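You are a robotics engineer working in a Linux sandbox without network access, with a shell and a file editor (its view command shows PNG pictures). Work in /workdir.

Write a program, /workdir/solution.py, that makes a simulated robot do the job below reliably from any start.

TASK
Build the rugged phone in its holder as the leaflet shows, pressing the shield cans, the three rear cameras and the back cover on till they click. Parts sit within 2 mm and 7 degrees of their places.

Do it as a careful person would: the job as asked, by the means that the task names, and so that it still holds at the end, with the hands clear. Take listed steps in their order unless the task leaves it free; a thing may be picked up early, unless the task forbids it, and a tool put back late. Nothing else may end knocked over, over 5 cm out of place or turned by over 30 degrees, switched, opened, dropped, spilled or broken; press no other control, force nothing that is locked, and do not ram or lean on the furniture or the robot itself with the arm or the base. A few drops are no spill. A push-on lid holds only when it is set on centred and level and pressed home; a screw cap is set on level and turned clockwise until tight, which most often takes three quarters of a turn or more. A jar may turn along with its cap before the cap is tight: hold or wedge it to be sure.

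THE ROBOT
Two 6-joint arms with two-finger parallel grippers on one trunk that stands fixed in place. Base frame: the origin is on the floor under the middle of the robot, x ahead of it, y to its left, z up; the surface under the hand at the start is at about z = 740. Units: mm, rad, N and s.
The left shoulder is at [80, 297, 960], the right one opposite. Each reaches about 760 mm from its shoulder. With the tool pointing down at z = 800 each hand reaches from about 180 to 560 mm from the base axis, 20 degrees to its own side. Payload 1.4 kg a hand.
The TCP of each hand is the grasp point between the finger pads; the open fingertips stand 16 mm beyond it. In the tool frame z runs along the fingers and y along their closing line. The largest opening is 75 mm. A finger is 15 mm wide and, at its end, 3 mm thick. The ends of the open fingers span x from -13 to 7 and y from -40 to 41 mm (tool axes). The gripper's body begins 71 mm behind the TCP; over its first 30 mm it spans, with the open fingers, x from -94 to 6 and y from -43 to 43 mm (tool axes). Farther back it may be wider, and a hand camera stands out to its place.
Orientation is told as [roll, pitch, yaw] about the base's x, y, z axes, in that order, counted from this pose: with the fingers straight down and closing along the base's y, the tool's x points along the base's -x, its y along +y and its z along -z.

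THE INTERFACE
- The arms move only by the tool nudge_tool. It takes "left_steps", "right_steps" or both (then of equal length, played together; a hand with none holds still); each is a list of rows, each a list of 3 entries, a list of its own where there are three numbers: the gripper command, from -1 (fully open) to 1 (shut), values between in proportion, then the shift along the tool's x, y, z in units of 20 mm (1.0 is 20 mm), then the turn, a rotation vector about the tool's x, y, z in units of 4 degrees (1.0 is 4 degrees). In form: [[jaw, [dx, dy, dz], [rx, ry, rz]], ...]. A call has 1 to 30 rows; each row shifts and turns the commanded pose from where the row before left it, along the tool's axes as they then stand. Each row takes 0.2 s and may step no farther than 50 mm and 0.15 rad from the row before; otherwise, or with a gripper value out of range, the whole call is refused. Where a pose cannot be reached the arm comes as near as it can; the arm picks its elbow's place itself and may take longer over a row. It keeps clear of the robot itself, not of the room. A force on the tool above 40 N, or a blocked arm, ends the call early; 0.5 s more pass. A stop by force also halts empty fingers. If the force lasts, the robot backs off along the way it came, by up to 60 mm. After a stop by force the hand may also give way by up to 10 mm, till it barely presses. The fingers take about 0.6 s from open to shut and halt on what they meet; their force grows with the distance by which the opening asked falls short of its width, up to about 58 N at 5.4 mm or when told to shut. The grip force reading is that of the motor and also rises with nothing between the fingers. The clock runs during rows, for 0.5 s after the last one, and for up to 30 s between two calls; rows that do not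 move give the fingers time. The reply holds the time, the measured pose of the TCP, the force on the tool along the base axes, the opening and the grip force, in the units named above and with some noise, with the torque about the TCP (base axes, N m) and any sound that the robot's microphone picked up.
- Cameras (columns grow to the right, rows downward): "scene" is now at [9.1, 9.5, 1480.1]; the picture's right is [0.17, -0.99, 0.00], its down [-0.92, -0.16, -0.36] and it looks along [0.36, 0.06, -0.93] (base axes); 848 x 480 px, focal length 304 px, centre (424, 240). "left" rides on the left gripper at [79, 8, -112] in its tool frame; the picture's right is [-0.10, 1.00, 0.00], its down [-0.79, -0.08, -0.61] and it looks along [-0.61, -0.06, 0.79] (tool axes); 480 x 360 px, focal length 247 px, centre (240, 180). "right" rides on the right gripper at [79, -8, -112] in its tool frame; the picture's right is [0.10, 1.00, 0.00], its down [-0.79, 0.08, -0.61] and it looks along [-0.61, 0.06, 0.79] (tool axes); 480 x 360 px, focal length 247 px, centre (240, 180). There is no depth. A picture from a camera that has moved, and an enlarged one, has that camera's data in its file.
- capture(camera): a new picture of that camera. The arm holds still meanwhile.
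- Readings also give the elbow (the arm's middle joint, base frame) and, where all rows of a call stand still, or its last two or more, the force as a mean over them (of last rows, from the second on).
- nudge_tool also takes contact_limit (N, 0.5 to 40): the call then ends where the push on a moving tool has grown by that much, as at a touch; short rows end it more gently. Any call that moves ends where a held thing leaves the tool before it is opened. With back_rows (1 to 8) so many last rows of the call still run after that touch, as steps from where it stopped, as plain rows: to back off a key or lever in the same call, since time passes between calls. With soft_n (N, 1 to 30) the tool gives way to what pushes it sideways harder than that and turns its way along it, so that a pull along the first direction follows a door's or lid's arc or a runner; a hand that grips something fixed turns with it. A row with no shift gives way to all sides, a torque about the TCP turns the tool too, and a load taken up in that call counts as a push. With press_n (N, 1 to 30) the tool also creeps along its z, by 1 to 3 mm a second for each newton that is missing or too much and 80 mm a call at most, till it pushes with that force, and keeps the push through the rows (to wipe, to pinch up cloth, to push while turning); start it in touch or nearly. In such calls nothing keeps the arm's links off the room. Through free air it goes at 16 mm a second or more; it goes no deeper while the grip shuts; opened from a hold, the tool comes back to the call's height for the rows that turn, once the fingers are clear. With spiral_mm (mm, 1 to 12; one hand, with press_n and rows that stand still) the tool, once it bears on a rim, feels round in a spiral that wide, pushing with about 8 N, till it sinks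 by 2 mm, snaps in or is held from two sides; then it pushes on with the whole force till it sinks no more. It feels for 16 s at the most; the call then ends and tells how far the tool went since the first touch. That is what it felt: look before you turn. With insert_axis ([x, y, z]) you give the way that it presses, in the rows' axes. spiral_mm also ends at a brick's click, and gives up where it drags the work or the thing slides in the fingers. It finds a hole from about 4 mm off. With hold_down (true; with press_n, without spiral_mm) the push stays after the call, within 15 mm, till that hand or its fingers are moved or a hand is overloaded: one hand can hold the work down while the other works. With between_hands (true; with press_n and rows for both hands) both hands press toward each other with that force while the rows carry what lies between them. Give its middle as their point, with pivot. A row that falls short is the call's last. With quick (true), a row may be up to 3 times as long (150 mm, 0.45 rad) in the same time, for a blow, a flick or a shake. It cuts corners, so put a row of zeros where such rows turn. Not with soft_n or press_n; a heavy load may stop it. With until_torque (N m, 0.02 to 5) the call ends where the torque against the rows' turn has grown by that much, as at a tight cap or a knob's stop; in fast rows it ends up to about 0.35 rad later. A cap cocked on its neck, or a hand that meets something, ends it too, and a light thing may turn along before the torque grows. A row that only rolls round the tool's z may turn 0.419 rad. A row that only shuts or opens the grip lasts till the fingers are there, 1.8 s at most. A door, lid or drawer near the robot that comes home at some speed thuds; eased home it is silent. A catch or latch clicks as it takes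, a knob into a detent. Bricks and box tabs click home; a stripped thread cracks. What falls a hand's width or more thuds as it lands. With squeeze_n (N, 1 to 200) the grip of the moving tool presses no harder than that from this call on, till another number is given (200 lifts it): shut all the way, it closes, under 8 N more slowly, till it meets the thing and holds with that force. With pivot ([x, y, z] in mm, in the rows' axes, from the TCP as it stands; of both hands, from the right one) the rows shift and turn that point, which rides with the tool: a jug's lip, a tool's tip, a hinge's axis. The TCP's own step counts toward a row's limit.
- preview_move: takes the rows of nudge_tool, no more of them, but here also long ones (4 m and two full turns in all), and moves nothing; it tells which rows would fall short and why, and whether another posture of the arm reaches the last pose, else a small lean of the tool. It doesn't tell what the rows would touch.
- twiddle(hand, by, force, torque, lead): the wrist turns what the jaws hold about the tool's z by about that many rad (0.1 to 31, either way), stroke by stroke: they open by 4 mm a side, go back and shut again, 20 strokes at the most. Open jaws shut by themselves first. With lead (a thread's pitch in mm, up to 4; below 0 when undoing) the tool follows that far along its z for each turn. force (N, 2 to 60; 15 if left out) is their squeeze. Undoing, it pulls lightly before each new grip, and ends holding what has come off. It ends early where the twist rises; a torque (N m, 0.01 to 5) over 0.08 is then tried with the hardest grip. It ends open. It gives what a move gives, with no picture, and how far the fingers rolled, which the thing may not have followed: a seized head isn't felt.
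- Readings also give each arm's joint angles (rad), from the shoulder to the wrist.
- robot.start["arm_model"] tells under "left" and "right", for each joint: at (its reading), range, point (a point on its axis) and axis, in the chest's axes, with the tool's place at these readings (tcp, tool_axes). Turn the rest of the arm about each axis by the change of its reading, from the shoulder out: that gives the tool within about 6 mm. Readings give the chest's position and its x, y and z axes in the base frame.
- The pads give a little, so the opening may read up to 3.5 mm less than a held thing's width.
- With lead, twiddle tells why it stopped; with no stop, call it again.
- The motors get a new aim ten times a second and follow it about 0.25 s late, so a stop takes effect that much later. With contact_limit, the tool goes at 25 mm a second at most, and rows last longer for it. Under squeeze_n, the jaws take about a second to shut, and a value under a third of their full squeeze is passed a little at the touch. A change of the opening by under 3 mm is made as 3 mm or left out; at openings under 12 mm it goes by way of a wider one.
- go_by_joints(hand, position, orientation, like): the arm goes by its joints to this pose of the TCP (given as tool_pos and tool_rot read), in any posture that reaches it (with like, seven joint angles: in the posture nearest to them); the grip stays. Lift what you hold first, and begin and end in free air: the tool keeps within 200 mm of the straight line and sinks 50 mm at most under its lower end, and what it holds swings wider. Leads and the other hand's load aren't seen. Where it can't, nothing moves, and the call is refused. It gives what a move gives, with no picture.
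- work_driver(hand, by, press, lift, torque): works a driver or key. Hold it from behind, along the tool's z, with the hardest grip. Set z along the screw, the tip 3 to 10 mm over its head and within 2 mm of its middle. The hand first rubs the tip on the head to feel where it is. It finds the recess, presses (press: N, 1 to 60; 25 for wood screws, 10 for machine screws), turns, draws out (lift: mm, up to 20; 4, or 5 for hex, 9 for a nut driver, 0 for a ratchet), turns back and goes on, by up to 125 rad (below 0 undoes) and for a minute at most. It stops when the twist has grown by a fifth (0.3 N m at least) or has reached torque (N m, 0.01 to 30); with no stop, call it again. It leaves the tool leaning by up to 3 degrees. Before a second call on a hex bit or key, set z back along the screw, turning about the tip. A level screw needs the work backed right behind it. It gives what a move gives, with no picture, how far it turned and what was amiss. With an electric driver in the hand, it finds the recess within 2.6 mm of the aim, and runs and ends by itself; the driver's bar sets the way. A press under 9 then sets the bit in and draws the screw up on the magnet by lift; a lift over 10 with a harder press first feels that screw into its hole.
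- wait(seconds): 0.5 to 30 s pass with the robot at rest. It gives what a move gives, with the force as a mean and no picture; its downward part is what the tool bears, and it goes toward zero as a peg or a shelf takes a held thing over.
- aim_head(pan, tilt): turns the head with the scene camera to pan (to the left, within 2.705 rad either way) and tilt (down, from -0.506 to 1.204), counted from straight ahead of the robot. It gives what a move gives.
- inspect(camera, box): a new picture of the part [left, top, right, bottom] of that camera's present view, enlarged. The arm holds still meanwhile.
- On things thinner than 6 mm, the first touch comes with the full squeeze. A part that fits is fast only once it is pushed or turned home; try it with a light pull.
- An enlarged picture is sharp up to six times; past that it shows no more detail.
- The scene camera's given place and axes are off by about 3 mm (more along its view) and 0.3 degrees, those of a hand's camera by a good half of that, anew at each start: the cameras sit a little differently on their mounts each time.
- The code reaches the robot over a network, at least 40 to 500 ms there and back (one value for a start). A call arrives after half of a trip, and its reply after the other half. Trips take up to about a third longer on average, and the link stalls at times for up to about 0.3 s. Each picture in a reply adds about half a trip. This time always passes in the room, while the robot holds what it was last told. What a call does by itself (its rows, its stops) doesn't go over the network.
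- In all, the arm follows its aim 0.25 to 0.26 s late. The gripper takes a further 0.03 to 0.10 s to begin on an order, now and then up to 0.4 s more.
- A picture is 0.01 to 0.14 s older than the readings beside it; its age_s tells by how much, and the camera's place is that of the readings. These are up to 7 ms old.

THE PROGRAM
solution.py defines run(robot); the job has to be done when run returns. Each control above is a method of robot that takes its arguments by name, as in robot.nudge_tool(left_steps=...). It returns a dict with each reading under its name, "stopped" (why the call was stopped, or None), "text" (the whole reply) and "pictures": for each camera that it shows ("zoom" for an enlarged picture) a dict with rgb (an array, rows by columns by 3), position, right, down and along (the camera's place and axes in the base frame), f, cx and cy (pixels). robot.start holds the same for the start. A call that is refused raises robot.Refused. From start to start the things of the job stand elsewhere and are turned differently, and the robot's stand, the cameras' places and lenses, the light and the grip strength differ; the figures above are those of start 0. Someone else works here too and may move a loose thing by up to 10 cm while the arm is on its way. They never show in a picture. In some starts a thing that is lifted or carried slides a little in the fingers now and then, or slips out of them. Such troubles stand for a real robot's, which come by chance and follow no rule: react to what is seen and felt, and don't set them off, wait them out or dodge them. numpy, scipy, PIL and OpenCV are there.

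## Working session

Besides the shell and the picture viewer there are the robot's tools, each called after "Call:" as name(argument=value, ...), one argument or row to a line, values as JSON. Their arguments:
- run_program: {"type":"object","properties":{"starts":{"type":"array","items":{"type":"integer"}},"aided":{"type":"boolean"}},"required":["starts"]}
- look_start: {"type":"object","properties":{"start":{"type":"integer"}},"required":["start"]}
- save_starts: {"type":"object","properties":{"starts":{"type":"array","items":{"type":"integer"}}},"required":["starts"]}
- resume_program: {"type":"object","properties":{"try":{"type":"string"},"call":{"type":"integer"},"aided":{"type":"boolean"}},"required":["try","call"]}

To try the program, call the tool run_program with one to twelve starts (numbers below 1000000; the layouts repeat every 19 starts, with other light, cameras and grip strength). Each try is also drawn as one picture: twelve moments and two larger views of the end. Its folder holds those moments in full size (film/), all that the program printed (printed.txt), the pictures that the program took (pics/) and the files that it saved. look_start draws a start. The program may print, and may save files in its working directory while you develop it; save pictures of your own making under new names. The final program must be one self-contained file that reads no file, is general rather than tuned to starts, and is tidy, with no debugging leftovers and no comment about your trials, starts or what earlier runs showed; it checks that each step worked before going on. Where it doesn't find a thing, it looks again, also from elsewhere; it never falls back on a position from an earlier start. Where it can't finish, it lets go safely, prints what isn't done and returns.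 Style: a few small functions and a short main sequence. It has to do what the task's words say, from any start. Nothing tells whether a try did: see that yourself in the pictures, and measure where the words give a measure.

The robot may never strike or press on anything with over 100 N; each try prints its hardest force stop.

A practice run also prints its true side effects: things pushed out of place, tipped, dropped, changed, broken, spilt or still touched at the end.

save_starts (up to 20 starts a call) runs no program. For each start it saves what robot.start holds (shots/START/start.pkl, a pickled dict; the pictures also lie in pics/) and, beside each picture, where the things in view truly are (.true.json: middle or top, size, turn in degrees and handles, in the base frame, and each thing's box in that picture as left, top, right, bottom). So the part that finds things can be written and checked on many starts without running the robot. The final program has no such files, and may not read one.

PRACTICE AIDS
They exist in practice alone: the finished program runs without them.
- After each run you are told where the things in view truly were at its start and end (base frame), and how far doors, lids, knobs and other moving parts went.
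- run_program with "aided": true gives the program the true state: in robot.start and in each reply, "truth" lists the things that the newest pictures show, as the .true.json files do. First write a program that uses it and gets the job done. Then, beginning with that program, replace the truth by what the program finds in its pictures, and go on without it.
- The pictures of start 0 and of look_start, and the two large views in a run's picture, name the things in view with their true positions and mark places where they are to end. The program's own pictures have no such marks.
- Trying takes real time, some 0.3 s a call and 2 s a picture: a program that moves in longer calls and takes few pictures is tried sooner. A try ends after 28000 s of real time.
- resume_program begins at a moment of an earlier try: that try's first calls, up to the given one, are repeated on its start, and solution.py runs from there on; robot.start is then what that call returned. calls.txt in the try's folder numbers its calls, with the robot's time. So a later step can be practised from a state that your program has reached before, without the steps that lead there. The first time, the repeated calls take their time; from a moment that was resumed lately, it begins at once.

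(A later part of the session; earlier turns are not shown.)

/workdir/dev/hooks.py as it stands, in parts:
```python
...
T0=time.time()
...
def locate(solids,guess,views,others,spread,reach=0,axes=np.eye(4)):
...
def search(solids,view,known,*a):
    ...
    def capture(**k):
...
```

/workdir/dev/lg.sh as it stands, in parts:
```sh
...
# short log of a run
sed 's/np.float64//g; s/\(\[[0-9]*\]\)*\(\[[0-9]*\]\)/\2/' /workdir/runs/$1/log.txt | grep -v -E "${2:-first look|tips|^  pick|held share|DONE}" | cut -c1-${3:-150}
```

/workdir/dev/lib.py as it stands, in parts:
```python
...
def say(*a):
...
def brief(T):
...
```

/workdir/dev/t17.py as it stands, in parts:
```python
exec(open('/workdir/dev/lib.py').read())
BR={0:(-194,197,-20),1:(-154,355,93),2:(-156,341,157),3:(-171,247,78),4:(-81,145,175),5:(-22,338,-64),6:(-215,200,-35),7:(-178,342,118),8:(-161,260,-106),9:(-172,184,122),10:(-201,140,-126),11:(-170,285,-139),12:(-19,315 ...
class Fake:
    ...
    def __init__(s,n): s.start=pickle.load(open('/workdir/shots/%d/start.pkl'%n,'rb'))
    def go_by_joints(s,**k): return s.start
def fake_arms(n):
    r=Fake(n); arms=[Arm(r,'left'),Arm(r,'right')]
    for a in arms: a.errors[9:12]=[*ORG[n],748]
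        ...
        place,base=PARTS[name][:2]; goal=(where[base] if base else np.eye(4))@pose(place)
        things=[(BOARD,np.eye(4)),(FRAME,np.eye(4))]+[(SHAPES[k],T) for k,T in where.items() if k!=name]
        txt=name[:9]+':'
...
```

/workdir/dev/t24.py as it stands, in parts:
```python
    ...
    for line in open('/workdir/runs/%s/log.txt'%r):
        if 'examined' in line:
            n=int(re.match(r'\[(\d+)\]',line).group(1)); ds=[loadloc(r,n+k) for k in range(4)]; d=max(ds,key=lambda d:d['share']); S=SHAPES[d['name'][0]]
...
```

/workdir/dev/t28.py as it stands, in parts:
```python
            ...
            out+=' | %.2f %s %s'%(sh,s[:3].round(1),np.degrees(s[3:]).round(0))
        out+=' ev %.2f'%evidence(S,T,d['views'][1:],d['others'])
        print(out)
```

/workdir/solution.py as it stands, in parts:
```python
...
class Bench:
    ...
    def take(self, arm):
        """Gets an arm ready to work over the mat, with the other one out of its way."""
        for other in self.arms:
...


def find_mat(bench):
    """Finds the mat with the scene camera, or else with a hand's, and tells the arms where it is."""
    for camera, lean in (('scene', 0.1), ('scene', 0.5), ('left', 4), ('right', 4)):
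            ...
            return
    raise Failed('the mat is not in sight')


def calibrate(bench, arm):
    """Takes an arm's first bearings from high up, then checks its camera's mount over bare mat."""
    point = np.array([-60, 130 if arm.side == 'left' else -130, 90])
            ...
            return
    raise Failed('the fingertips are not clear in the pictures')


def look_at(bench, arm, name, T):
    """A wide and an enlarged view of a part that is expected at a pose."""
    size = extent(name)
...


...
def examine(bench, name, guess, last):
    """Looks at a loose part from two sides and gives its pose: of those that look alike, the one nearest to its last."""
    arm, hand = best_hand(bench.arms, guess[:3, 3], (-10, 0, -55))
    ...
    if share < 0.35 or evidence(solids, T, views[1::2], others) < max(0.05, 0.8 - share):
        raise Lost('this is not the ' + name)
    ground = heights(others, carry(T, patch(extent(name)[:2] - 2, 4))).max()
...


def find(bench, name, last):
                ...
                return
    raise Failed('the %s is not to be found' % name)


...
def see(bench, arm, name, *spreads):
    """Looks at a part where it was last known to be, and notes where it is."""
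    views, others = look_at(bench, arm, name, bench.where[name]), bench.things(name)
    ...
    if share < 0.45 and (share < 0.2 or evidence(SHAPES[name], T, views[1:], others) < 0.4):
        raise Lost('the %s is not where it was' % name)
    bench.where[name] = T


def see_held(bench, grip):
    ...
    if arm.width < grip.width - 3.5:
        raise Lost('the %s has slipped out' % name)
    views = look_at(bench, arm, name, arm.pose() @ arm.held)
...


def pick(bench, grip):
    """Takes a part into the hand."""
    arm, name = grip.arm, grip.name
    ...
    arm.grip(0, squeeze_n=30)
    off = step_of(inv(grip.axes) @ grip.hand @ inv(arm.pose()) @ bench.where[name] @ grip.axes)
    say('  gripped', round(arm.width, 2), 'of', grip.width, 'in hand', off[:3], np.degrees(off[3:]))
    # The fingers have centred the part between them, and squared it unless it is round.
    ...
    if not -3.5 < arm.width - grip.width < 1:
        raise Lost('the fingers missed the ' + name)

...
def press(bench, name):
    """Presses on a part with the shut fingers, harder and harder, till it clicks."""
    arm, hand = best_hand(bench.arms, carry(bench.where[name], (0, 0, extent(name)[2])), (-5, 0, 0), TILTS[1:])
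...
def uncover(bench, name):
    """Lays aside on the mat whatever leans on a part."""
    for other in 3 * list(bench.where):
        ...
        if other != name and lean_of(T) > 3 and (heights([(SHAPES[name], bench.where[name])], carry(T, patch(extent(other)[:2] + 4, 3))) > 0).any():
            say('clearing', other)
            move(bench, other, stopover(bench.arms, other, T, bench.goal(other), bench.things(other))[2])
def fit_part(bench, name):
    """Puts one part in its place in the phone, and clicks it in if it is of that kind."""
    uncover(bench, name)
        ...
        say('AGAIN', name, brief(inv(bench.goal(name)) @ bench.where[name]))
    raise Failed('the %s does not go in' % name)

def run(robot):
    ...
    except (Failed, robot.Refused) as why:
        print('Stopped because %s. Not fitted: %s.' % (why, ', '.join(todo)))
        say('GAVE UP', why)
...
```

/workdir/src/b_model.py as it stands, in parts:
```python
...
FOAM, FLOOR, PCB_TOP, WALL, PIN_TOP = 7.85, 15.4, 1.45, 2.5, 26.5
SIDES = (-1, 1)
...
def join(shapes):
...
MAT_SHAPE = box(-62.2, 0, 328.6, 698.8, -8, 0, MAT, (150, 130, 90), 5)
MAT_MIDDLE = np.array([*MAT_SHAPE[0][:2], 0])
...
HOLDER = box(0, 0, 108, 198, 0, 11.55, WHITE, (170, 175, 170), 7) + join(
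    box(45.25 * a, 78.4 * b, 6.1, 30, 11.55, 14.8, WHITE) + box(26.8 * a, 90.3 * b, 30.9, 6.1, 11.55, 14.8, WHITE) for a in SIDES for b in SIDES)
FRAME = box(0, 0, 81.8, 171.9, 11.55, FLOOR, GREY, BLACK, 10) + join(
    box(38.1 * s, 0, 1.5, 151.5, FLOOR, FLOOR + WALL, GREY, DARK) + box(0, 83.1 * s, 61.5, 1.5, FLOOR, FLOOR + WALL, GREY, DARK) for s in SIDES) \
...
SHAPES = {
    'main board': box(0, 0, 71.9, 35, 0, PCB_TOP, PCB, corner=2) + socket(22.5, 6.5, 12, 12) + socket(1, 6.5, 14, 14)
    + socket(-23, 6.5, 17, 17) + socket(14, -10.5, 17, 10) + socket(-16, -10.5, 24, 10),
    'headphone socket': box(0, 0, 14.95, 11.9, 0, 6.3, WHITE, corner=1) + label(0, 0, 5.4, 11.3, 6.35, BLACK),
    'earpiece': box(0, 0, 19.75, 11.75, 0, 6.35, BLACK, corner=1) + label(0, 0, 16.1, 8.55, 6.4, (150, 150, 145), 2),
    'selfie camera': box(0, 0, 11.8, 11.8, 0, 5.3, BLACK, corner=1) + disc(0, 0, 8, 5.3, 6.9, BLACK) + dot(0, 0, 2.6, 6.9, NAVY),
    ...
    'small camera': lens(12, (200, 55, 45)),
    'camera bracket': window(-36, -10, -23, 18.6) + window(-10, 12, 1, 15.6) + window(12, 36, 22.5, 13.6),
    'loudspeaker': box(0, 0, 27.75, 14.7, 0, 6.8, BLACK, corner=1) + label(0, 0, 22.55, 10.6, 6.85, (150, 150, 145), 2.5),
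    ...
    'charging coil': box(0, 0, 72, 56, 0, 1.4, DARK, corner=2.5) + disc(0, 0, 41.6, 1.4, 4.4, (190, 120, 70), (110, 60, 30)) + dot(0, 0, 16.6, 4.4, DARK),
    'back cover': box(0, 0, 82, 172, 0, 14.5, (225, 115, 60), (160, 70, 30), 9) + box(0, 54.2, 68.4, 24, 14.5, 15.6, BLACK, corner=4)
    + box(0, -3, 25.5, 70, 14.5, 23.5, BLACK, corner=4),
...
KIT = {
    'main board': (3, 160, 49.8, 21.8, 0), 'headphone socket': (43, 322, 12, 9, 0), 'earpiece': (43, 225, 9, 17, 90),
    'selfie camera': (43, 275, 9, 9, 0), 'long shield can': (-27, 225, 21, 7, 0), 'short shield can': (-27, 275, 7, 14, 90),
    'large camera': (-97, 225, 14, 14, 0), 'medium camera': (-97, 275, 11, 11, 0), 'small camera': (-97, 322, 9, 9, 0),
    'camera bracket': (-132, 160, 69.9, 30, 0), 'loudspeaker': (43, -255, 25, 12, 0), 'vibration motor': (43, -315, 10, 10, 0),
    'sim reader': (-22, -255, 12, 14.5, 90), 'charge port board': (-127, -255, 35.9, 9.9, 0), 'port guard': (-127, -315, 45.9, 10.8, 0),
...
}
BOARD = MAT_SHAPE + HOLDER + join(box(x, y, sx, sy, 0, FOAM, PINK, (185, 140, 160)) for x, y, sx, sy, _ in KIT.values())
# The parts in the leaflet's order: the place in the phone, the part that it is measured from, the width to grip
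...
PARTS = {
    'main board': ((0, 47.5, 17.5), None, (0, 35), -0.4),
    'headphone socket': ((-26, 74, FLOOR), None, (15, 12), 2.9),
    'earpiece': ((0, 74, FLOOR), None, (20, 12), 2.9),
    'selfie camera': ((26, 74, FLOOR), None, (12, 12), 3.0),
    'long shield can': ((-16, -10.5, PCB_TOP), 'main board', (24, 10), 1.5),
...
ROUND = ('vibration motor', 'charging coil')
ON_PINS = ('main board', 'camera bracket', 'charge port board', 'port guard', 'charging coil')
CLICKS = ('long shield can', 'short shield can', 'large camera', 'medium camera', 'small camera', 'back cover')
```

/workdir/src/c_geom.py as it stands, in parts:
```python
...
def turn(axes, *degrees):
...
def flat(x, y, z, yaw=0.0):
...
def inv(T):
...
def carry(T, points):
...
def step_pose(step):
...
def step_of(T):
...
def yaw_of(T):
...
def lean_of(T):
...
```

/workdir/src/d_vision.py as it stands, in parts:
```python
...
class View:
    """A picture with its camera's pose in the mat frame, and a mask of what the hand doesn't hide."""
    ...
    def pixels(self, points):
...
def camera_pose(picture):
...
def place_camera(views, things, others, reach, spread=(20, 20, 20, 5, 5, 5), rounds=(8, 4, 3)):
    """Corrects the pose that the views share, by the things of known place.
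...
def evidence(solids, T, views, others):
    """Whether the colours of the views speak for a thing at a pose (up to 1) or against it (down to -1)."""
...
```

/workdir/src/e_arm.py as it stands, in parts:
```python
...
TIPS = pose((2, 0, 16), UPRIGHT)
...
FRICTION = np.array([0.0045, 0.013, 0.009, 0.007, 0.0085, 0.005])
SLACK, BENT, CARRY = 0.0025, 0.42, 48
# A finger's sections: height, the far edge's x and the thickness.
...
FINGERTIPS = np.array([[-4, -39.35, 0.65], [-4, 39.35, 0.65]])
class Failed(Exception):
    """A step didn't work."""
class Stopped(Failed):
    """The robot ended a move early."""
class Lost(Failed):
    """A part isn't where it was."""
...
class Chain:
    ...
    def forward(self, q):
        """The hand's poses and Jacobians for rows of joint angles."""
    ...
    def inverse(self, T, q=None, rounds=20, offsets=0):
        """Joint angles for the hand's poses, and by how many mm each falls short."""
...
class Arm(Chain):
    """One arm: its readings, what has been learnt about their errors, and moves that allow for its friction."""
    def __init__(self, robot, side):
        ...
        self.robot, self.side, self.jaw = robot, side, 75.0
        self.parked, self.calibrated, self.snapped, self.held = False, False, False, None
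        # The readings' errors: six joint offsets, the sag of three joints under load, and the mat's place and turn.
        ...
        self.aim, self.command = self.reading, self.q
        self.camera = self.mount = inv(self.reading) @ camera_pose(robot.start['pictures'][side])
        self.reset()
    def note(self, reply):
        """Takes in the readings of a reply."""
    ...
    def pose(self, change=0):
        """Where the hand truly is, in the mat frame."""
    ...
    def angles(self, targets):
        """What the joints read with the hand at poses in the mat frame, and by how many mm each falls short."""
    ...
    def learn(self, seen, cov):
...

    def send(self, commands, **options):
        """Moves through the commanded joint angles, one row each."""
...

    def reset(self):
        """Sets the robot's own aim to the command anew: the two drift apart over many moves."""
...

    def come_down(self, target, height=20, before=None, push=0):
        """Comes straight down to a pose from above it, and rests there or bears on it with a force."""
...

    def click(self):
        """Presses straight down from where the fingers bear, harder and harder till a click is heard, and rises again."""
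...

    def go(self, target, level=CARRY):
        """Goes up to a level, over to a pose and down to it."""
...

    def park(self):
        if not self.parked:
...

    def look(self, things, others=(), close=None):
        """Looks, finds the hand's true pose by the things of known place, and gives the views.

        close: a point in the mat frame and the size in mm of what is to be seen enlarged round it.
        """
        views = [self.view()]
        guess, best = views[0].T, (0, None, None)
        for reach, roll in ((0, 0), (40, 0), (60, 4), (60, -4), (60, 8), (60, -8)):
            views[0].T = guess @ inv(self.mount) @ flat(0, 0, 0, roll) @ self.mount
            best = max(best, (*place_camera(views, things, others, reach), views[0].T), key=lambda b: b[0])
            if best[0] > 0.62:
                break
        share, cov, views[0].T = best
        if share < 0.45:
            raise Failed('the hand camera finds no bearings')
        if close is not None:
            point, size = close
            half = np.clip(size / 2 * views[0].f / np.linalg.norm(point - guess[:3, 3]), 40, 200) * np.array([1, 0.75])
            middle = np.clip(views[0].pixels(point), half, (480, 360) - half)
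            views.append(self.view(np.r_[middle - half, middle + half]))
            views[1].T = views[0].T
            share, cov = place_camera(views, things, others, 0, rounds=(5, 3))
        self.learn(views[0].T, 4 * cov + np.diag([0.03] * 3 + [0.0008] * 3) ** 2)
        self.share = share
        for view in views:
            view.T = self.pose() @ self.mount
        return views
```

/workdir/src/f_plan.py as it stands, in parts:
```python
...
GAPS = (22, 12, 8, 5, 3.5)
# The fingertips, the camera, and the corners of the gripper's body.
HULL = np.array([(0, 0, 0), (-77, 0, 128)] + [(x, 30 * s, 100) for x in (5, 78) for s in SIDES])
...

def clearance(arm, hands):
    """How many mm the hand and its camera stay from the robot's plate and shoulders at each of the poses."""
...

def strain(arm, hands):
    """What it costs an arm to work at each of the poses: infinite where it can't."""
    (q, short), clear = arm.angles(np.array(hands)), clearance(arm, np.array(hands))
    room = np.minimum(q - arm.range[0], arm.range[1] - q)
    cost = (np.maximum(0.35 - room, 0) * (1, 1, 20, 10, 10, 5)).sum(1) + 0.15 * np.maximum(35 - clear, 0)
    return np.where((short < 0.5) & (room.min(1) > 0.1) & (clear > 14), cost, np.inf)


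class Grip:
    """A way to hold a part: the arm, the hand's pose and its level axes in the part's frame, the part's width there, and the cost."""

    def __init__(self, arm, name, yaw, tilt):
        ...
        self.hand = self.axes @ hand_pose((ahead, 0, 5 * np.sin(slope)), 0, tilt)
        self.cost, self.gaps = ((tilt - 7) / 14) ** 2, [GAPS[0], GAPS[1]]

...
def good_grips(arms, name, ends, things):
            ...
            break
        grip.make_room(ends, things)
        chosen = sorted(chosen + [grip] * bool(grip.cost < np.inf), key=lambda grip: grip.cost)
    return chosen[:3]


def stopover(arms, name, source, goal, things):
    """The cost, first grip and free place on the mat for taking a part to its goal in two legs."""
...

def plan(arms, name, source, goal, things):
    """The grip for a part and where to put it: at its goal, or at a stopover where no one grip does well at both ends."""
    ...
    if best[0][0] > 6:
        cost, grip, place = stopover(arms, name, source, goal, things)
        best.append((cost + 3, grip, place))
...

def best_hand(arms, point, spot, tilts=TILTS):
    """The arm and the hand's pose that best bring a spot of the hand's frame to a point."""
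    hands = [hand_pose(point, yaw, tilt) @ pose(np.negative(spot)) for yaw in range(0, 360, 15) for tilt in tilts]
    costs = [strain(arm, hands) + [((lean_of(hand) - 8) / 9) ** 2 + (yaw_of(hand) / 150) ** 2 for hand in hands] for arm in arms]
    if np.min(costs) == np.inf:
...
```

```bash
cd /workdir && cp -r src /tmp/src_034 && python3 - <<'E'
import re
def sub(f,a,b):
    s=open(f).read(); assert s.count(a)==1,(f,a,s.count(a)); open(f,'w').write(s.replace(a,b))
def between(f,a,b,new):
    s=open(f).read(); i=s.index(a); j=s.index(b,i) if b else len(s); open(f,'w').write(s[:i]+new+s[j:])
f='src/e_arm.py'
between(f,'    def send(self','    def reset(self','''    def row(self, start, end, share=1.0):
        """The robot's row for a share of the way from one aim to another."""
        step = share * step_of(TIPS @ inv(start) @ end @ inv(TIPS))
        return [float(np.clip(1 - self.jaw / 37.5, -1, 1)), list(step[:3] / 20), list(np.degrees(step[3:]) / 4)]

    def send(self, commands, **options):
        """Moves through the commanded joint angles, one row each, or more where the steps are long."""
        rows = []
        for aim in self.forward(np.clip(commands, *self.range))[0]:
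            step = step_of(TIPS @ inv(self.aim) @ aim @ inv(TIPS))
            for k in range(int(max(np.linalg.norm(step[:3]) / 45, np.linalg.norm(step[3:]) / 0.14)) + 1, 0, -1):
                rows.append(self.row(self.aim, aim, 1 / k))
                self.aim = self.aim @ inv(TIPS) @ step_pose(np.r_[np.multiply(rows[-1][1], 20), np.radians(rows[-1][2]) * 4]) @ TIPS
        self.command = commands[-1]
        for first in range(0, len(rows), 30):
            self.note(self.robot.nudge_tool(**{self.side + '_steps': rows[first:first + 30]}, **options))
            why = self.reply['stopped'] or ('out of reach' in self.reply['text'] and 'the arm fell short')
            if why:
                say('STOP', self.reply['text'])
                self.aim, self.command = self.reading, self.q + self.drag[:, 0]
                self.reset()
                raise Stopped(why)

''')
between(f,'    def come_down(self','    def click(self','''    def miss(self, target):
        """How far the fingertips are from a pose: ahead, along the closing line and above it."""
        return (self.pose() - target)[:3, 3] @ turn('z', np.degrees(np.arctan2(-target[0, 1], target[1, 1])))

    def come_down(self, target, height=20, before=None):
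        """Comes straight down to a pose in free air from above it."""
        q = self.reach(target) - np.r_[SLACK, np.zeros(5)]
        if before is None:
            before = self.column(self.q, np.array([0.15, 0.4, 0.8]) * max(target[2, 3] + height - self.pose()[2, 3], 0), 1)
        commands = [*before, *self.column(q, height * np.array([1, 1, 0.6, 0.3, 0.12, 0.04, 0]))]
        self.send([*commands, commands[-1], q + self.drag[:, 0]])
        self.trailed(commands[-1], -np.sign(self.rise(q)))
        self.turret = self.q[0] + SLACK

    def settle(self, target, tolerance, tries=4):
        """Comes down to a pose anew, so many times at most, till it is met. Tells whether no move was needed."""
        for count in range(tries):
            say('    settle', count, self.miss(target))
            if (np.abs(self.miss(target)) < tolerance).all():
                return not count
            self.come_down(target)
        return False

    def bear(self, target, force):
        """Sinks onto a pose from a little above it and bears on it with a force."""
        q = self.reach(target) - np.r_[SLACK, np.zeros(5)]
        self.send([*self.column(q, self.miss(target)[2] * np.array([0.85, 0.6, 0.35, 0.15, 0.05, 0])),
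                   *self.bearing(q, force * np.array([0.1, 0.25, 0.5, 0.75, 1, 1]))])
        self.turret = self.q[0] + SLACK

''')
between(f,'    def go(self','    def park(self','''    def meets_body(self, commands):
        """Asks the robot whether its own body is in the way of the commands."""
        aims = [self.aim, *self.forward(np.clip(commands, *self.range))[0]]
        return min(aim[0, 3] for aim in aims) < NEAR and 'body' in self.robot.preview_move(
            **{self.side + '_steps': [self.row(start, end) for start, end in zip(aims, aims[1:])]})['text']

    def route(self, target, level=CARRY):
        """Commands that lead round the robot's body to a level above a pose, and that level's height. None if there is no such way."""
        q, height = self.reach(target), max(20, level - target[2, 3])
        ends = np.array([self.command, self.column(q, [height])[0]])
        places = self.forward(ends)[0][:, :3, 3]
        count = int(max(np.linalg.norm(places[1] - places[0]) / 22, np.abs(ends[1] - ends[0]).max() / 0.09)) + 2
        share = (1 - np.cos(np.pi * np.arange(1, count) / count))[:, None] / 2
        path = ends[0] + share * (ends[1] - ends[0])
        poses = self.forward(path)[0]
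        for bulge in (0, 40, 90):
            poses[:, :3, 3] = places[0] + share * (places[1] - places[0]) + np.sqrt(np.sin(np.pi * share)) * (bulge, 0, 0)
            path = self.inverse(poses, path, 6)[0]
            if not self.meets_body([*path[::count // 24 + 1], *self.column(q, [height, 0])]):
                return path, height
            say('    body', self.side, bulge, target[:3, 3], round(yaw_of(target)), round(lean_of(target)))
        return None

    def can_go(self, target):
        """Whether there is a way to a pose, with some room to spare toward the robot."""
        with suppress(Failed):
            return self.route(pose((-8, 0, -6)) @ target) is not None
        return False

    def go(self, target, level=CARRY):
        """Goes up to a level, over to a pose and down to it."""
        self.parked = False
        if self.pose()[2, 3] < level - 3:
            self.lift(level - self.pose()[2, 3])
        self.reset()
        route = self.route(target, level)
        if route is None:
            raise Failed("the robot's body is in the way")
        self.come_down(target, route[1], route[0])

''')
sub(f,"SLACK, BENT, CARRY = 0.0025, 0.42, 48","SLACK, BENT, CARRY, NEAR = 0.0025, 0.42, 48, 340")
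sub(f,"self.parked, self.calibrated, self.snapped, self.held = False, False, False, None","self.parked = self.calibrated = self.snapped = False")
between(f,'    def look(self',None,'''    def look(self, things, others=(), close=None):
        """Looks, finds the hand's true pose by the things of known place, and gives the views.

        close: a point in the mat frame and the size in mm of what is to be seen enlarged round it.
        """
        views = [self.view()]
        guess, best = views[0].T, (0, None, None)
        for reach, roll in ((0, 0), (40, 0), (60, 4), (60, -4), (60, 8), (60, -8)):
            views[0].T = guess @ inv(self.mount) @ flat(0, 0, 0, roll) @ self.mount
            best = max(best, (*place_camera(views, things, others, reach), views[0].T), key=lambda b: b[0])
            if best[0] > 0.6:
                break
        share, cov, views[0].T = best
        self.share = [share]
        if share < 0.4:
            say('NO BEARINGS', share)
            raise Failed('the hand camera finds no bearings')
        if close is not None:
            point, size = close
            half = np.clip(size / 2 * views[0].f / np.linalg.norm(point - guess[:3, 3]), 40, 200) * np.array([1, 0.75])
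            middle = np.clip(views[0].pixels(point), half, (480, 360) - half)
            views.append(self.view(np.r_[middle - half, middle + half]))
            views[1].T = views[0].T
            # The phone has some play in its holder, so the holder doesn't count for the close look.
            things, holder = ([thing for thing in things if (thing[0] is HOLDER) == wanted] for wanted in (False, True))
            share, cov = place_camera(views, things, [*others, *holder], 0, rounds=(8, 5, 3))
            self.share += [share]
        self.learn(views[0].T, 4 * cov + np.diag([0.03] * 3 + [0.0008] * 3) ** 2)
        for view in views:
            view.T = self.pose() @ self.mount
        return views
''')
f='src/b_model.py'
sub(f,"BOARD = MAT_SHAPE + HOLDER + join(","BOARD = MAT_SHAPE + join(")
sub(f,"ON_PINS = ('main board', 'camera bracket', 'charge port board', 'port guard', 'charging coil')\n","THIN = ('main board', 'charge port board')\n")

f='src/f_plan.py'
between(f,'# The fingertips, the camera','SPOTS =','')
between(f,'def clearance(','class Grip','''def strain(arm, hands):
    """What it costs an arm to work at each of the poses: infinite where it can't."""
    q, short = arm.angles(np.array(hands))
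    room = np.minimum(q - arm.range[0], arm.range[1] - q)
    # How far ahead of the robot the camera and the gripper's body stay.
    ahead = (flat(*arm.errors[9:]) @ np.array(hands) @ np.transpose([(-77, 0, 128, 1), (78, 0, 100, 1)]))[:, 0].min(1)
    cost = (np.maximum(0.35 - room, 0) * (1, 1, 20, 10, 10, 5)).sum(1) + 0.05 * np.maximum(230 - ahead, 0)
    return np.where((short < 0.5) & (room.min(1) > 0.1) & (ahead > 100), cost, np.inf)


''')
sub(f,"""        grip.make_room(ends, things)
        chosen = sorted(chosen + [grip] * bool(grip.cost < np.inf), key=lambda grip: grip.cost)
""","""        grip.make_room(ends, things)
        if grip.cost < np.inf and (0 not in ends or grip.arm.can_go(ends[0] @ grip.hand)):
            chosen = sorted(chosen + [grip], key=lambda grip: grip.cost)
""")
between(f,'def stopover(','def plan(','''def stopover(arms, name, grips, near, goal, things):
    """The cost, the one of the grips, and the free place on the mat near a point that are best for taking a part on to its goal."""
    size = extent(name)[:2] + 24
    spots = sorted(SPOTS[::2], key=lambda spot: np.linalg.norm(spot - near) + np.linalg.norm(spot - goal[:3, 3]))
    spots = [spot for spot in spots if bare(things, spot + patch([size.min()] * 2, 7))][:24]
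    places = [T for spot in spots for yaw in range(0, 360, 15) for T in [flat(*spot, yaw)] if bare(things, carry(T, patch(size, 7)))]
    legs = [grips, good_grips(arms, name, {1: goal}, things)]
    if not (places and all(legs)):
        return np.inf, None, None
    first, second = (np.array([grip.cost + strain(grip.arm, [T @ grip.hand for T in places]) for grip in leg]) for leg in legs)
    costs = first + second.min(0)
    grip, place = np.unravel_index(costs.argmin(), costs.shape)
    return costs.min(), grips[grip], places[place]


''')
sub(f,"cost, grip, place = stopover(arms, name, source, goal, things)","cost, grip, place = stopover(arms, name, good_grips(arms, name, {0: source}, things), source[:3, 3], goal, things)")
between(f,"    costs = [strain(arm, hands) + [((lean",None,'''    costs = np.array([strain(arm, hands) + [((lean_of(hand) - 8) / 9) ** 2 + (yaw_of(hand) / 150) ** 2 for hand in hands] for arm in arms])
    for arm, hand in zip(*np.unravel_index(np.argsort(costs, axis=None)[:40], costs.shape)):
        if costs[arm, hand] < np.inf and arms[arm].can_go(hands[hand]):
            return arms[arm], hands[hand]
    raise Failed('a place is out of reach')
''')
E
cat > src/g_job.py <<'E'


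# ---------------------------------------------------------------- finding

# How far a part may be from where it is expected, along and about its axes.
RESTING, LEFT, LOOSE = (3, 3, 0.05, 0.3, 0.3, 8), (1, 1, 0.2, 2, 2, 3), (6, 6, 6, 12, 12, 8)
STATIONS = [np.array([x, y, 0]) for x in (-150, 0) for y in (-260, -90, 90, 260)]


class Bench:
    """The arms, what lies where in the mat frame, and the grip on the part that is in a hand."""

    def __init__(self, robot):
        self.robot, self.arms, self.grip = robot, [Arm(robot, side) for side in ('left', 'right')], None
        self.where = {name: kit_place(name) for name in KIT}

    def things(self, *skip):
        return [(solids, np.eye(4)) for solids in (BOARD, HOLDER, FRAME)] + [(SHAPES[name], T) for name, T in self.where.items() if name not in skip]

    def goal(self, name):
        place, base = PARTS[name][:2]
        return (self.where[base] if base else np.eye(4)) @ pose(place)

    def in_place(self, name):
        off = inv(self.goal(name)) @ self.where[name]
        return np.hypot(*off[:2, 3]) < 1.8 and -2.5 < off[2, 3] < 1.9 and lean_of(off) < 6 and abs(yaw_of(off)) < 6

    def take(self, arm):
        """Gets an arm ready to work over the mat, with the other one out of its way."""
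        for other in self.arms:
            if other is not arm:
                other.park()
        if not arm.calibrated:
            calibrate(self, arm)


def kit_place(name):
    x, y, _, _, yaw = KIT[name]
    return flat(x, y, FOAM, yaw)


def find_mat(bench):
    """Finds the mat with the scene camera, or else with a hand's, and tells the arms where it is."""
    for camera, lean in (('scene', 0.1), ('scene', 0.5), ('left', 4), ('right', 4)):
        picture = bench.robot.capture(camera=camera)['pictures'][camera]
        view = View(picture, camera_pose(picture))
        guess = search(BOARD + HOLDER + FRAME, view, [], (480, 0, 748), 420, 0.3, 3)[1]
        mat, share = locate(BOARD + HOLDER + FRAME, guess, [view], [], (10, 10, 1, lean, lean, 2))
        say('mat', camera, mat[:3, 3], round(yaw_of(mat), 2), round(share, 2))
        for arm in bench.arms:
            arm.park()
        if share > 0.35:
            for arm in bench.arms:
                arm.errors[9:] = *mat[:3, 3], yaw_of(mat)
            return
    raise Failed('the mat is not in sight')


def calibrate(bench, arm):
    """Takes an arm's first bearings from high up, then checks its camera's mount over bare mat."""
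    point = np.array([-60, 130 if arm.side == 'left' else -130, 90])
    hand, arm.jaw = best_hand([arm], point, (0, 0, 0))[1], 75
    arm.go(hand)
    arm.look(bench.things())
    say('first look', arm.side, np.array(arm.share), arm.errors)
    hand = pose((0, 0, 36), hand[:3, :3])
    eye, tips = carry(hand, arm.mount[:3, 3]), carry(hand, FINGERTIPS)
    behind = np.vstack([eye + (tip - eye) * eye[2] / (eye[2] - tip[2]) + patch((40, 36), 8) for tip in tips])
    spots = [spot for spot in sorted(SPOTS, key=lambda spot: np.linalg.norm(spot - point)) if bare(bench.things(), spot + behind)]
    hands = [pose(spot) @ hand for spot in spots]
    for k in np.argsort(strain(arm, hands).round(), kind='stable')[:12:3]:
        arm.go(hands[k])
        arm.look(bench.things())
        if arm.calibrate():
            say('mount', arm.side, hands[k][:3, 3], step_of(inv(arm.camera) @ arm.mount)[:3], np.array(arm.share))
            arm.look(bench.things())
            return
    raise Failed('the fingertips are not clear in the pictures')


def look_at(bench, arm, name, T):
    """A wide and an enlarged view of a part that is expected at a pose."""
    size = extent(name)
    return arm.look(bench.things(name), [(SHAPES[name], T)], (carry(T, (0, 0, size[2] / 2)), max(70, 1.4 * size.max())))


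def go_over(bench, point, spot):
    """Takes an open hand to where a point lies at a spot of the hand's frame, and gives its arm."""
    arm, hand = best_hand(bench.arms, point, spot)
    bench.take(arm)
    arm.jaw = 75
    arm.go(hand)
    return arm


def survey(bench, name, point):
    """Looks down round a point from high up, and gives the pose of the best match for a part."""
    view = go_over(bench, point, (35, 0, -210)).look(bench.things(), close=(point, 380))[1]
    score, T = search(SHAPES[name], view, bench.things(), point, 160, 1.3, 6)
    say('  search', name, point, round(score, 3), T[:3, 3], round(yaw_of(T)))
    if score < 0.12:
        raise Lost('nothing here looks like the ' + name)
    ray = T[:3, 3] - view.T[:3, 3]
    return pose(ray / ray[2] * max(heights(bench.things(), T[None, :3, 3])[0], 0)) @ T


def examine(bench, name, guess, last):
    """Looks at a loose part from two sides and gives its pose: of those that look alike, the one nearest to its last."""
    solids, others = SHAPES[name], bench.things()
    views = join(look_at(bench, go_over(bench, guess[:3, 3], (-10, 40 * s, -55)), name, guess) for s in SIDES)
    starts = [guess @ pose(rotation=turn('xyz', *lean, yaw)) for lean in ((0, 0), (20, 0), (-20, 0), (0, 9), (0, -9)) for yaw in (0, 180)]
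    found = [locate(solids, guess, views[1::2], others, LEFT)] + [locate(solids, T, views[1::2], others, LOOSE, 15) for T in starts]
    T = max(found, key=lambda match: match[1] + evidence(solids, match[0], views[1::2], others))[0]
    found = [locate(solids, T @ flat(0, 0, 0, yaw), views, others, LOOSE) for yaw in range(0, 360, 90)]
    T, share = max(found, key=lambda match: match[1] - abs(yaw_of(inv(last) @ match[0])) / 3000)
    ground = heights(others, carry(T, patch(extent(name)[:2] - 2, 4)))
    say('   examined', name, np.array([t[1] for t in found]), T[:3, 3], round(yaw_of(T), 1), 'lean', round(lean_of(T), 1), 'evidence', round(evidence(solids, T, views[1::2], others), 2), 'ground', np.percentile(ground, (20, 100)))
    if evidence(solids, T, views[1::2], others) < max(0.05, 0.8 - share) or share < 0.2 or T[2, 3] < np.percentile(ground, 20) - 2.5:
        raise Lost('this is not the ' + name)
    if lean_of(T) < 3 + 40 / extent(name).max() and abs(T[2, 3] - ground.max()) < 1.5:
        T, share = locate(solids, flat(*T[:2, 3], ground.max(), yaw_of(T)), views, others, RESTING)
        say('   level', round(share, 2), T[:3, 3], round(yaw_of(T), 1))
    return T


def find(bench, name, last, likely=False):
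    """Searches for a part till it has been seen closely: at its last place if that is likely, round it, then all over the mat."""
    bench.where.pop(name, None)
    near = last[:3, 3] * (1, 1, 0)
    for point in [None] * likely + sorted([near, *STATIONS], key=lambda point: np.linalg.norm(point - near)):
        try:
            bench.where[name] = examine(bench, name, last if point is None else survey(bench, name, point), last)
            return
        except Failed as why:
            say('  not found:', why)
    raise Failed('the %s is not to be found' % name)


def see(bench, arm, name, spread):
    """Looks at a part where it was last known to be, and notes where it is."""
    solids, T, others = SHAPES[name], bench.where[name], bench.things(name)
    views = look_at(bench, arm, name, T)
    near, far = (locate(solids, T, views, others, spread, reach) for reach in (0, 8))
    found, share = far if far[1] > max(near[1] + 0.12, 0.45) else near
    say('    see', np.array(arm.share), round(near[1], 2), brief(inv(T) @ near[0]), *(('|', round(far[1], 2), brief(inv(T) @ far[0])) if far[1] > near[1] + 0.05 else ()), *(('ev', round(evidence(solids, found, views[1:], others), 2)) if share < 0.45 else ()))
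    if share < 0.45 and evidence(solids, found, views[1:], others) < 0.4:
        raise Lost('the %s is not where it was' % name)
    bench.where[name] = found


# ---------------------------------------------------------------- handling

def pick(bench, grip):
    """Takes a part into the hand."""
    arm, name = grip.arm, grip.name
    bench.take(arm)
    arm.jaw = min(grip.width + grip.gaps[0], 75)
    arm.go(above(bench.where[name] @ grip.hand, 14))
    for attempt in range(8):
        see(bench, arm, name, RESTING)
        if arm.settle(bench.where[name] @ grip.hand, np.array([1.2, 2, 0.45]) * (1 + attempt / 9)):
            break
    else:
        raise Failed('the fingers do not get round the ' + name)
    off = step_of(inv(grip.axes) @ grip.hand @ inv(arm.pose()) @ bench.where[name] @ grip.axes)
    # The fingers centre the part between them, and square it unless it is round.
    bench.grip, grip.held = grip, inv(grip.hand) @ grip.axes @ step_pose(off * (1, 0, 1, 1, 1, name in ROUND)) @ inv(grip.axes)
    arm.grip(0, squeeze_n=30)
    grip.held = inv(grip.hand) @ grip.axes @ step_pose(step_of(inv(grip.axes) @ grip.hand @ inv(arm.pose()) @ bench.where[name] @ grip.axes) * (1, 0, 1, 1, 1, name in ROUND)) @ inv(grip.axes)
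    say('  gripped', round(arm.width, 2), 'of', grip.width, 'in hand', off[:3], np.degrees(off[3:]))
    if not -3.5 < arm.width - grip.width < 1:
        raise Lost('the fingers missed the ' + name)


def see_held(bench, grip):
    """Checks that the part is still in the hand, and gives its pose by a fresh look."""
    arm = grip.arm
    if arm.width < grip.width - 3.5:
        raise Lost('the %s has slipped out' % grip.name)
    look_at(bench, arm, grip.name, arm.pose() @ grip.held)
    return arm.pose() @ grip.held


def put(bench, grip, goal):
    """Carries the held part to a goal and lowers it there, anew till it has gone all the way down."""
    arm, name, target, refusals = grip.arm, grip.name, goal @ inv(grip.held), 0
    rim = max(heights(bench.things(name), carry(goal, patch(extent(name)[:2] + 4, 1.5))).max() - goal[2, 3], 0)
    arm.go(above(target, rim + 8), CARRY + max(PARTS[name][3] - 3, 0))
    see_held(bench, grip)
    for attempt in range(12):
        arm.settle(above(target, rim + 3.5), (1.3, 1.3, 1.5), 3)
        arm.bear(above(target, 0.5), 4)
        off = inv(goal) @ see_held(bench, grip)
        aside = np.abs(off[:2, 3]).max()
        say('  down', attempt, 'rim', round(rim, 1), np.array(arm.share), brief(off), 'F', arm.force, 'snapped' * arm.snapped, 'width', arm.width)
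        if arm.snapped or goal[2, 3] <= FOAM or -2.5 < off[2, 3] < 1.7 and aside < 1.4:
            return
        refusals += aside < 1
        if refusals == 3:
            break
    raise Failed('the %s does not seat' % name)


def release(bench):
    """Lets go of the held part and lifts the hand off it."""
    grip, bench.grip = bench.grip, None
    arm = grip.arm
    bench.where[grip.name] = arm.pose() @ grip.held
    arm.send(arm.bearing(arm.q, [1, 0]))
    arm.grip(min(max(grip.width, arm.width) + grip.gaps[1], 75))
    arm.lift(14)


def lay_aside(bench):
    """After a mishap: lets go of what a hand still holds, on a free place if it can, and else right under the hand."""
    grip = bench.grip
    arm, name, things = grip.arm, grip.name, bench.things(grip.name)
    if arm.width > 2.5:
        T = arm.pose() @ grip.held
        with suppress(Failed):
            if abs(T[2, 3] - bench.where[name][2, 3]) > 3 or np.linalg.norm((T - bench.where[name])[:2, 3]) > 8:
                cost, _, place = (0, grip, kit_place(name)) if name in THIN else stopover(bench.arms, name, [grip], T[:3, 3], bench.goal(name), things)
                say('  laying aside', name, cost, place is not None and place[:3, 3])
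                if cost < np.inf:
                    put(bench, grip, place)
        T = arm.pose() @ grip.held
        with suppress(Failed):
            arm.bear(above(arm.pose(), min(heights(things, carry(T, patch(extent(name)[:2] - 4, 2))).max() - T[2, 3], 0)), 2)
    with suppress(Failed):
        release(bench)


def move(bench, name, aside=False):
    """Takes a part to its goal, or one leg toward it. After a mishap it finds the part again instead."""
    try:
        grip, place = plan(bench.arms, name, bench.where[name], bench.goal(name), bench.things(name), aside)
        say(name, grip.arm.side, grip.yaw, grip.tilt, 'cost', round(grip.cost, 2), grip.gaps, '' if place[2, 3] > FOAM else ('via', place[:3, 3], yaw_of(place)), 'clock', grip.arm.reply['clock'])
        pick(bench, grip)
        put(bench, grip, place)
        release(bench)
        see(bench, grip.arm, name, LEFT)
        say('  left', brief(inv(place) @ bench.where[name]))
        if place[2, 3] > FOAM and not bench.in_place(name):
            raise Lost('the %s lies amiss' % name)
    except Failed as why:
        say('FAILED', name, why, [(arm.side, arm.width) for arm in bench.arms], bench.grip is not None)
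        if bench.grip:
            lay_aside(bench)
        find(bench, name, bench.where[name], likely=True)


def press(bench, name):
    """Presses on a part with the shut fingers, harder and harder, till it clicks."""
    arm, hand = best_hand(bench.arms, carry(bench.where[name], (0, 0, extent(name)[2])), (-5, 0, 0), TILTS[1:])
    bench.take(arm)
    arm.jaw = 0
    arm.go(above(hand, 10))
    look_at(bench, arm, name, bench.where[name])
    for _ in range(4):
        arm.settle(above(hand, 4), (1.5, 1.5, 1.5), 3)
        arm.bear(hand, 3)
        say('  on', arm.miss(hand))
        if np.hypot(*arm.miss(hand)[:2]) < 2:
            break
    arm.click()


# ---------------------------------------------------------------- the job

def uncover(bench, name):
    """Lays aside on the mat whatever leans on a part."""
    for other in 3 * list(bench.where):
        T = bench.where[other]
        if other != name and lean_of(T) > 3 and (heights([(SHAPES[name], bench.where[name])], carry(T, patch(extent(other)[:2] + 4, 3))) > 0).any():
            say('clearing', other)
            move(bench, other, aside=True)


def fit_part(bench, name):
    """Puts one part in its place in the phone, and clicks it in if it is of that kind."""
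    uncover(bench, name)
    for arm in bench.arms:
        arm.snapped = False
    for _ in range(10):
        move(bench, name)
        if bench.in_place(name) and name not in CLICKS:
            return
        if bench.in_place(name) and not any(arm.snapped for arm in bench.arms):
            with suppress(Failed):
                press(bench, name)
        if name in CLICKS and any(arm.snapped for arm in bench.arms):
            bench.where[name] = bench.goal(name)
            return
        say('AGAIN', name, brief(inv(bench.goal(name)) @ bench.where[name]))
    raise Failed('the %s does not go in' % name)


def run(robot):
    bench, todo = Bench(robot), list(PARTS)
    try:
        find_mat(bench)
        bracket = bench.where.pop('camera bracket')
        find(bench, 'back cover', pose(2 * MAT_MIDDLE))
        find(bench, 'camera bracket', bracket)
        while todo:
            fit_part(bench, todo[0])
            say('DONE', todo[0], round(time.time() - T0))
            todo.pop(0)
    except (Failed, robot.Refused) as why:
        print('Stopped because %s. Not fitted: %s.' % (why, ', '.join(todo)))
        say('GAVE UP', why)
        if bench.grip:
            lay_aside(bench)
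    for arm in bench.arms:
        with suppress(Failed):
            arm.park()
E
python3 - <<'E'
def sub(f,a,b):
    s=open(f).read(); assert s.count(a)==1,(f,a,s.count(a)); open(f,'w').write(s.replace(a,b))
def between(f,a,b,new):
    s=open(f).read(); i=s.index(a); j=s.index(b,i) if b else len(s); open(f,'w').write(s[:i]+new+s[j:])
f='/workdir/src/g_job.py'
between(f,"    off = step_of(inv(grip.axes) @ grip.hand @ inv(arm.pose())","    say('  gripped'","""    bench.grip, grip.held = grip, inv(grip.hand)
    arm.grip(0, squeeze_n=30)
    # The fingers have centred the part between them, and squared it unless it is round.
    off = step_of(inv(grip.axes) @ grip.hand @ inv(arm.pose()) @ bench.where[name] @ grip.axes)
    grip.held = inv(grip.hand) @ grip.axes @ step_pose(off * (1, 0, 1, 1, 1, name in ROUND)) @ inv(grip.axes)
""")
f='/workdir/src/f_plan.py'
between(f,"def plan(","def best_hand",'''def plan(arms, name, source, goal, things, aside=False):
    """The grip for a part and where to put it: at its goal, or at a stopover if that is asked for or no one grip does well at both ends."""
    best = [(np.inf, None, None)] if aside else [(grip.cost, grip, goal) for grip in good_grips(arms, name, {0: source, 1: goal}, things)]
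    if not best or best[0][0] > 6 and (aside or name not in THIN):
        cost, grip, place = stopover(arms, name, good_grips(arms, name, {0: source}, things), source[:3, 3], goal, things)
        best.append((cost + 3, grip, place))
    cost, grip, place = min(best, key=lambda option: option[0])
    if cost == np.inf:
        raise Failed('no grip suits the ' + name)
    return grip, place


''')
sub(f,"self.cost, self.gaps = ((tilt - 7) / 14) ** 2, [GAPS[0], GAPS[1]]","self.cost, self.gaps, self.held = ((tilt - 7) / 14) ** 2, [GAPS[0], GAPS[1]], None")
for f in ('/workdir/dev/pre.py','/workdir/dev/lib.py'):
    sub(f,"[(BOARD,np.eye(4)),(FRAME,np.eye(4))]","[(BOARD,np.eye(4)),(HOLDER,np.eye(4)),(FRAME,np.eye(4))]")
f='/workdir/dev/t17.py'
sub(f,"[(BOARD,np.eye(4)),(FRAME,np.eye(4))]","[(BOARD,np.eye(4)),(HOLDER,np.eye(4)),(FRAME,np.eye(4))]")
sub(f,"    def go_by_joints(s,**k): return s.start\n","    def go_by_joints(s,**k): return s.start\n    def preview_move(s,**k): return {'text':''}\n")
E
cat > dev/t30.py <<'E'
# planner with joint errors
exec(open('/workdir/dev/t17.py').read().split("if __name__")[0])
names=sys.argv[2].split(',') if len(sys.argv)>2 else list(PARTS)
for n in map(int,sys.argv[1].split(',')):
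  res={k:[] for k in names}
  for seed in range(8):
    arms=fake_arms(n); rng=np.random.default_rng(seed)
    for a in arms: a.errors[:6]=rng.normal(0,0.025,6)*(seed>0)
    where={k:flat(x,y,FOAM,yaw) for k,(x,y,_,_,yaw) in KIT.items()}
    where['camera bracket']=flat(*BR[n][:2],3*(n in(4,9))+6*(n==14),BR[n][2]+90); where['back cover']=flat(-150,0,0,47*seed)
    for name in PARTS:
        place,base=PARTS[name][:2]; goal=(where[base] if base else np.eye(4))@pose(place)
        things=[(BOARD,np.eye(4)),(HOLDER,np.eye(4)),(FRAME,np.eye(4))]+[(SHAPES[k],T) for k,T in where.items() if k!=name]
        txt=''
        for leg in range(3*(name in names)):
            try: g,to=plan(arms,name,where[name],goal,things)
            except Failed as e: txt+='FAIL'; break
            txt+='%s%d/%d:%.0f'%(g.arm.side[0],g.yaw,g.tilt,g.cost); where[name]=to
            if to is goal: break
            txt+='>'
        where[name]=goal
        if name in names: res[name].append(txt)
  for k,v in res.items(): print(n,'%-18s'%k,' '.join(v),flush=True)
E
(timeout 550 python3 dev/t30.py 1 > /tmp/p1.txt 2>&1 &) ; timeout 550 python3 dev/t30.py 12 > /tmp/p12.txt 2>&1; sleep 20; cat /tmp/p1.txt /tmp/p12.txt; grep -h "first look" runs/034*/log.txt | cut -c1-150
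```

```text
1 main board         l0/30:4 l0/35:4 l0/30:4 l0/35:4 l0/35:4 l0/30:4 l0/30:3 l0/30:4
1 headphone socket   l0/20:1>l270/30:3 l0/20:1>l270/30:3 l0/20:1>l270/30:3 l0/20:1>l270/30:3 l0/20:1>l270/30:3 l0/20:1>l270/30:3 l0/20:1>l270/30:3 l0/20:1>l270/30:3
1 earpiece           l270/40:7 l270/40:7 l270/40:7 l270/40:7 l270/40:8 l270/40:7 l270/40:6 l270/40:7
1 selfie camera      l0/35:5 l0/35:5 l0/35:5 l0/35:5 l0/35:5 l0/35:5 l0/35:5 l0/35:5
1 long shield can    l0/30:4 l0/30:4 l0/30:4 l0/30:4 l0/30:4 l0/30:4 l0/30:4 l0/30:4
1 short shield can   l180/5:0>r0/30:3 l0/5:0>r0/30:3 l0/5:0>r0/30:3 l180/5:0>r0/30:3 l180/5:0>r0/30:3 l180/5:0>r0/30:3 l0/5:0>r0/30:3 l180/5:0>r0/30:3
1 large camera       l0/25:3 l0/25:3 l0/25:3 l0/25:3 l0/25:4 l0/25:3 l0/25:3 l0/25:3
1 medium camera      l0/30:3 l0/30:3 l0/30:3 l0/30:3 l0/30:4 l0/30:3 l0/30:3 l0/30:3
1 small camera       l0/35:5 l0/35:5 l0/35:5 l0/35:5 l0/35:6 l0/35:5 l0/35:5 l0/35:5
1 camera bracket     l180/5:0>r0/30:3 l180/5:0>r0/30:3 l180/5:0>r0/30:3 l180/5:0>r0/30:3 l180/5:0>r0/25:3 l180/5:0>r0/30:3 l180/5:0>r0/30:3 l180/5:0>r0/30:3
1 loudspeaker        r0/20:2 r0/20:2 r0/20:2 r0/20:2 r0/20:2 r0/20:2 r0/20:2 r0/20:2
1 vibration motor    r0/20:1 r0/20:1 r0/20:1 r0/20:1 r0/20:1 r0/20:1 r0/20:1 r0/20:1
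1 sim reader         r0/20:1 r0/20:2 r0/20:1 r0/20:1 r0/20:1 r0/20:2 r0/20:1 r0/20:1
1 charge port board  r90/20:1 r270/0:1 r90/20:1 r270/0:1 r270/0:1 r90/20:1 r90/20:1 r90/20:1
1 port guard         r0/15:1 r0/15:1 r0/15:1 r0/15:1 r0/15:1 r0/15:1 r0/15:1 r0/15:1
1 far antenna strip  r0/30:9 r0/30:9 r0/30:9 r0/30:9 r0/30:9 r0/30:9 r0/30:9 r0/30:9
1 near antenna strip r90/10:0 r90/10:0 r90/10:0 r90/10:0 r90/10:1 r90/10:0 r90/10:0 r90/10:0
1 battery            r90/30:3 r90/30:4 r90/30:4 r90/30:3 r90/30:3 r90/30:4 r90/30:4 r90/30:3
1 charging coil      r0/20:1 r0/20:1 r0/20:1 r0/20:1 r0/20:1 r0/20:1 r0/20:1 r0/20:1
1 back cover         r90/35:4 l270/10:0>r90/35:4 l270/10:0>r90/35:4 l270/5:0>r90/35:4 FAIL r90/35:4 r90/35:4 r90/35:4
12 main board         l0/10:0 l0/10:1 l0/10:0 l0/15:1 l0/15:1 l0/10:0 l0/10:0 l0/10:0
12 headphone socket   l0/25:2>l270/5:0 l0/25:2>l90/5:0 l0/25:2>l90/5:0 l0/25:2>l270/5:0 l0/25:2>l270/5:0 l0/25:2>l270/5:0 l0/25:2>l90/5:0 l0/25:2>l270/5:0
12 earpiece           l270/20:1 l270/20:1 l270/20:1 l270/20:1 l270/20:1 l270/20:1 l270/20:1 l270/20:1
12 selfie camera      l0/20:2 l0/20:2 l0/20:2 l0/20:2 l0/20:2 l0/20:2 l0/20:2 l0/20:2
12 long shield can    l0/10:0 l0/10:0 l0/10:0 l0/10:0 l0/10:0 l0/10:0 l0/10:0 l0/10:0
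12 short shield can   l0/15:1 l0/15:1 l0/15:1 l0/15:1 l0/15:1 l0/15:1 l0/15:1 l0/15:1
12 large camera       l0/5:0 l0/5:0 l0/5:0 l0/5:0 l270/5:0 l0/5:0 l0/5:0 l0/5:0
12 medium camera      l0/15:1 l0/15:1 l0/15:1 l0/15:1 l0/15:1 l0/15:1 l0/15:1 l0/15:1
12 small camera       l0/15:1 l0/15:1 l0/15:1 l0/15:1 l0/20:2 l0/15:1 l0/15:1 l0/15:1
12 camera bracket     l180/10:0>l0/10:1 l180/10:0>l0/15:1 l180/10:0>l0/10:0 l180/10:0>l0/15:1 l180/10:0>l0/15:1 l180/10:0>l0/10:0 l180/10:0>l0/10:0 l180/10:0>l0/10:0
12 loudspeaker        r0/40:6 r0/40:6 r0/40:6 r0/40:6 r0/40:6 r0/40:6 r0/40:6 r0/40:6
12 vibration motor    r15/40:6 r15/40:6 r15/40:6 r15/40:6 r15/40:6 r15/40:6 r15/40:6 r15/40:6
12 sim reader         r0/10:0>l0/25:2 r0/10:0>l0/25:2 r0/10:0>l0/25:2 r0/10:0>l0/25:2 r0/10:0>l0/25:2 r0/10:0>l0/25:2 r0/10:0>l0/25:2 r0/10:0>l0/25:2
12 charge port board  l270/35:4 l270/35:4 l270/35:4 l270/35:4 l270/35:4 l270/35:4 l270/30:3 l270/35:4
12 port guard         l270/40:6 l270/40:6 l270/40:6 l270/40:6 l270/40:6 l270/40:6 l270/35:5 l270/40:6
12 far antenna strip  r0/10:0>l0/20:5 r0/10:0>l0/20:5 r0/10:0>l0/20:5 r0/10:0>l0/20:5 r0/10:0>l0/20:6 r0/10:0>l0/20:5 r0/10:0>l0/20:5 r0/10:0>l0/20:5
12 near antenna strip r0/5:0>l270/10:0 r0/5:0>l270/10:0 r0/5:0>l270/10:0 r0/5:0>l270/10:0 r0/5:0>l270/10:0 r0/5:0>l270/10:0 r0/5:0>l270/10:0 r0/5:0>l270/10:0
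12 battery            FAIL FAIL r90/40:9>l90/0:3 FAIL FAIL FAIL r90/40:9>l90/0:2 FAIL
12 charging coil      l0/15:1 l0/15:1 l0/15:1 l0/15:1 l0/15:1 l0/15:1 l0/15:1 l0/15:1
12 back cover         l270/20:2 l270/20:2 l270/20:2 l270/25:2 l90/0:3 l90/0:2 l90/0:1 l270/20:2
first look right 0.84 [ -0.     0.01  -0.01  -0.01   0.03   0.05  -0.     0.     0.   564.11 -68.3  747.61   0.46]
first look left 0.7 [ -0.     0.    -0.    -0.     0.03   0.05  -0.     0.     0.   567.32 -58.73 747.62   0.01]
first look right 0.79 [  0.02   0.    -0.     0.01   0.04  -0.01  -0.     0.    -0.   409.42 -10.37 748.74   0.04]
first look left 0.65 [ -0.03   0.02   0.     0.02  -0.     0.    -0.    -0.     0.   404.69  -8.46 748.11   0.07]
first look left 0.68 [  0.     0.01  -0.01   0.02   0.01   0.02  -0.     0.    -0.   556.45 133.78 746.22   0.05]
first look right 0.71 [ -0.01   0.01   0.     0.01  -0.01  -0.04  -0.    -0.    -0.   557.62 132.41 747.49  -0.15]
first look left 0.71 [ -0.01  -0.02   0.02  -0.     0.     0.04   0.    -0.    -0.   409.07  85.7  750.81   0.24]
first look right 0.79 [  0.02  -0.03   0.02  -0.04   0.02   0.04   0.    -0.    -0.   413.99  86.56 753.71   0.76]
```

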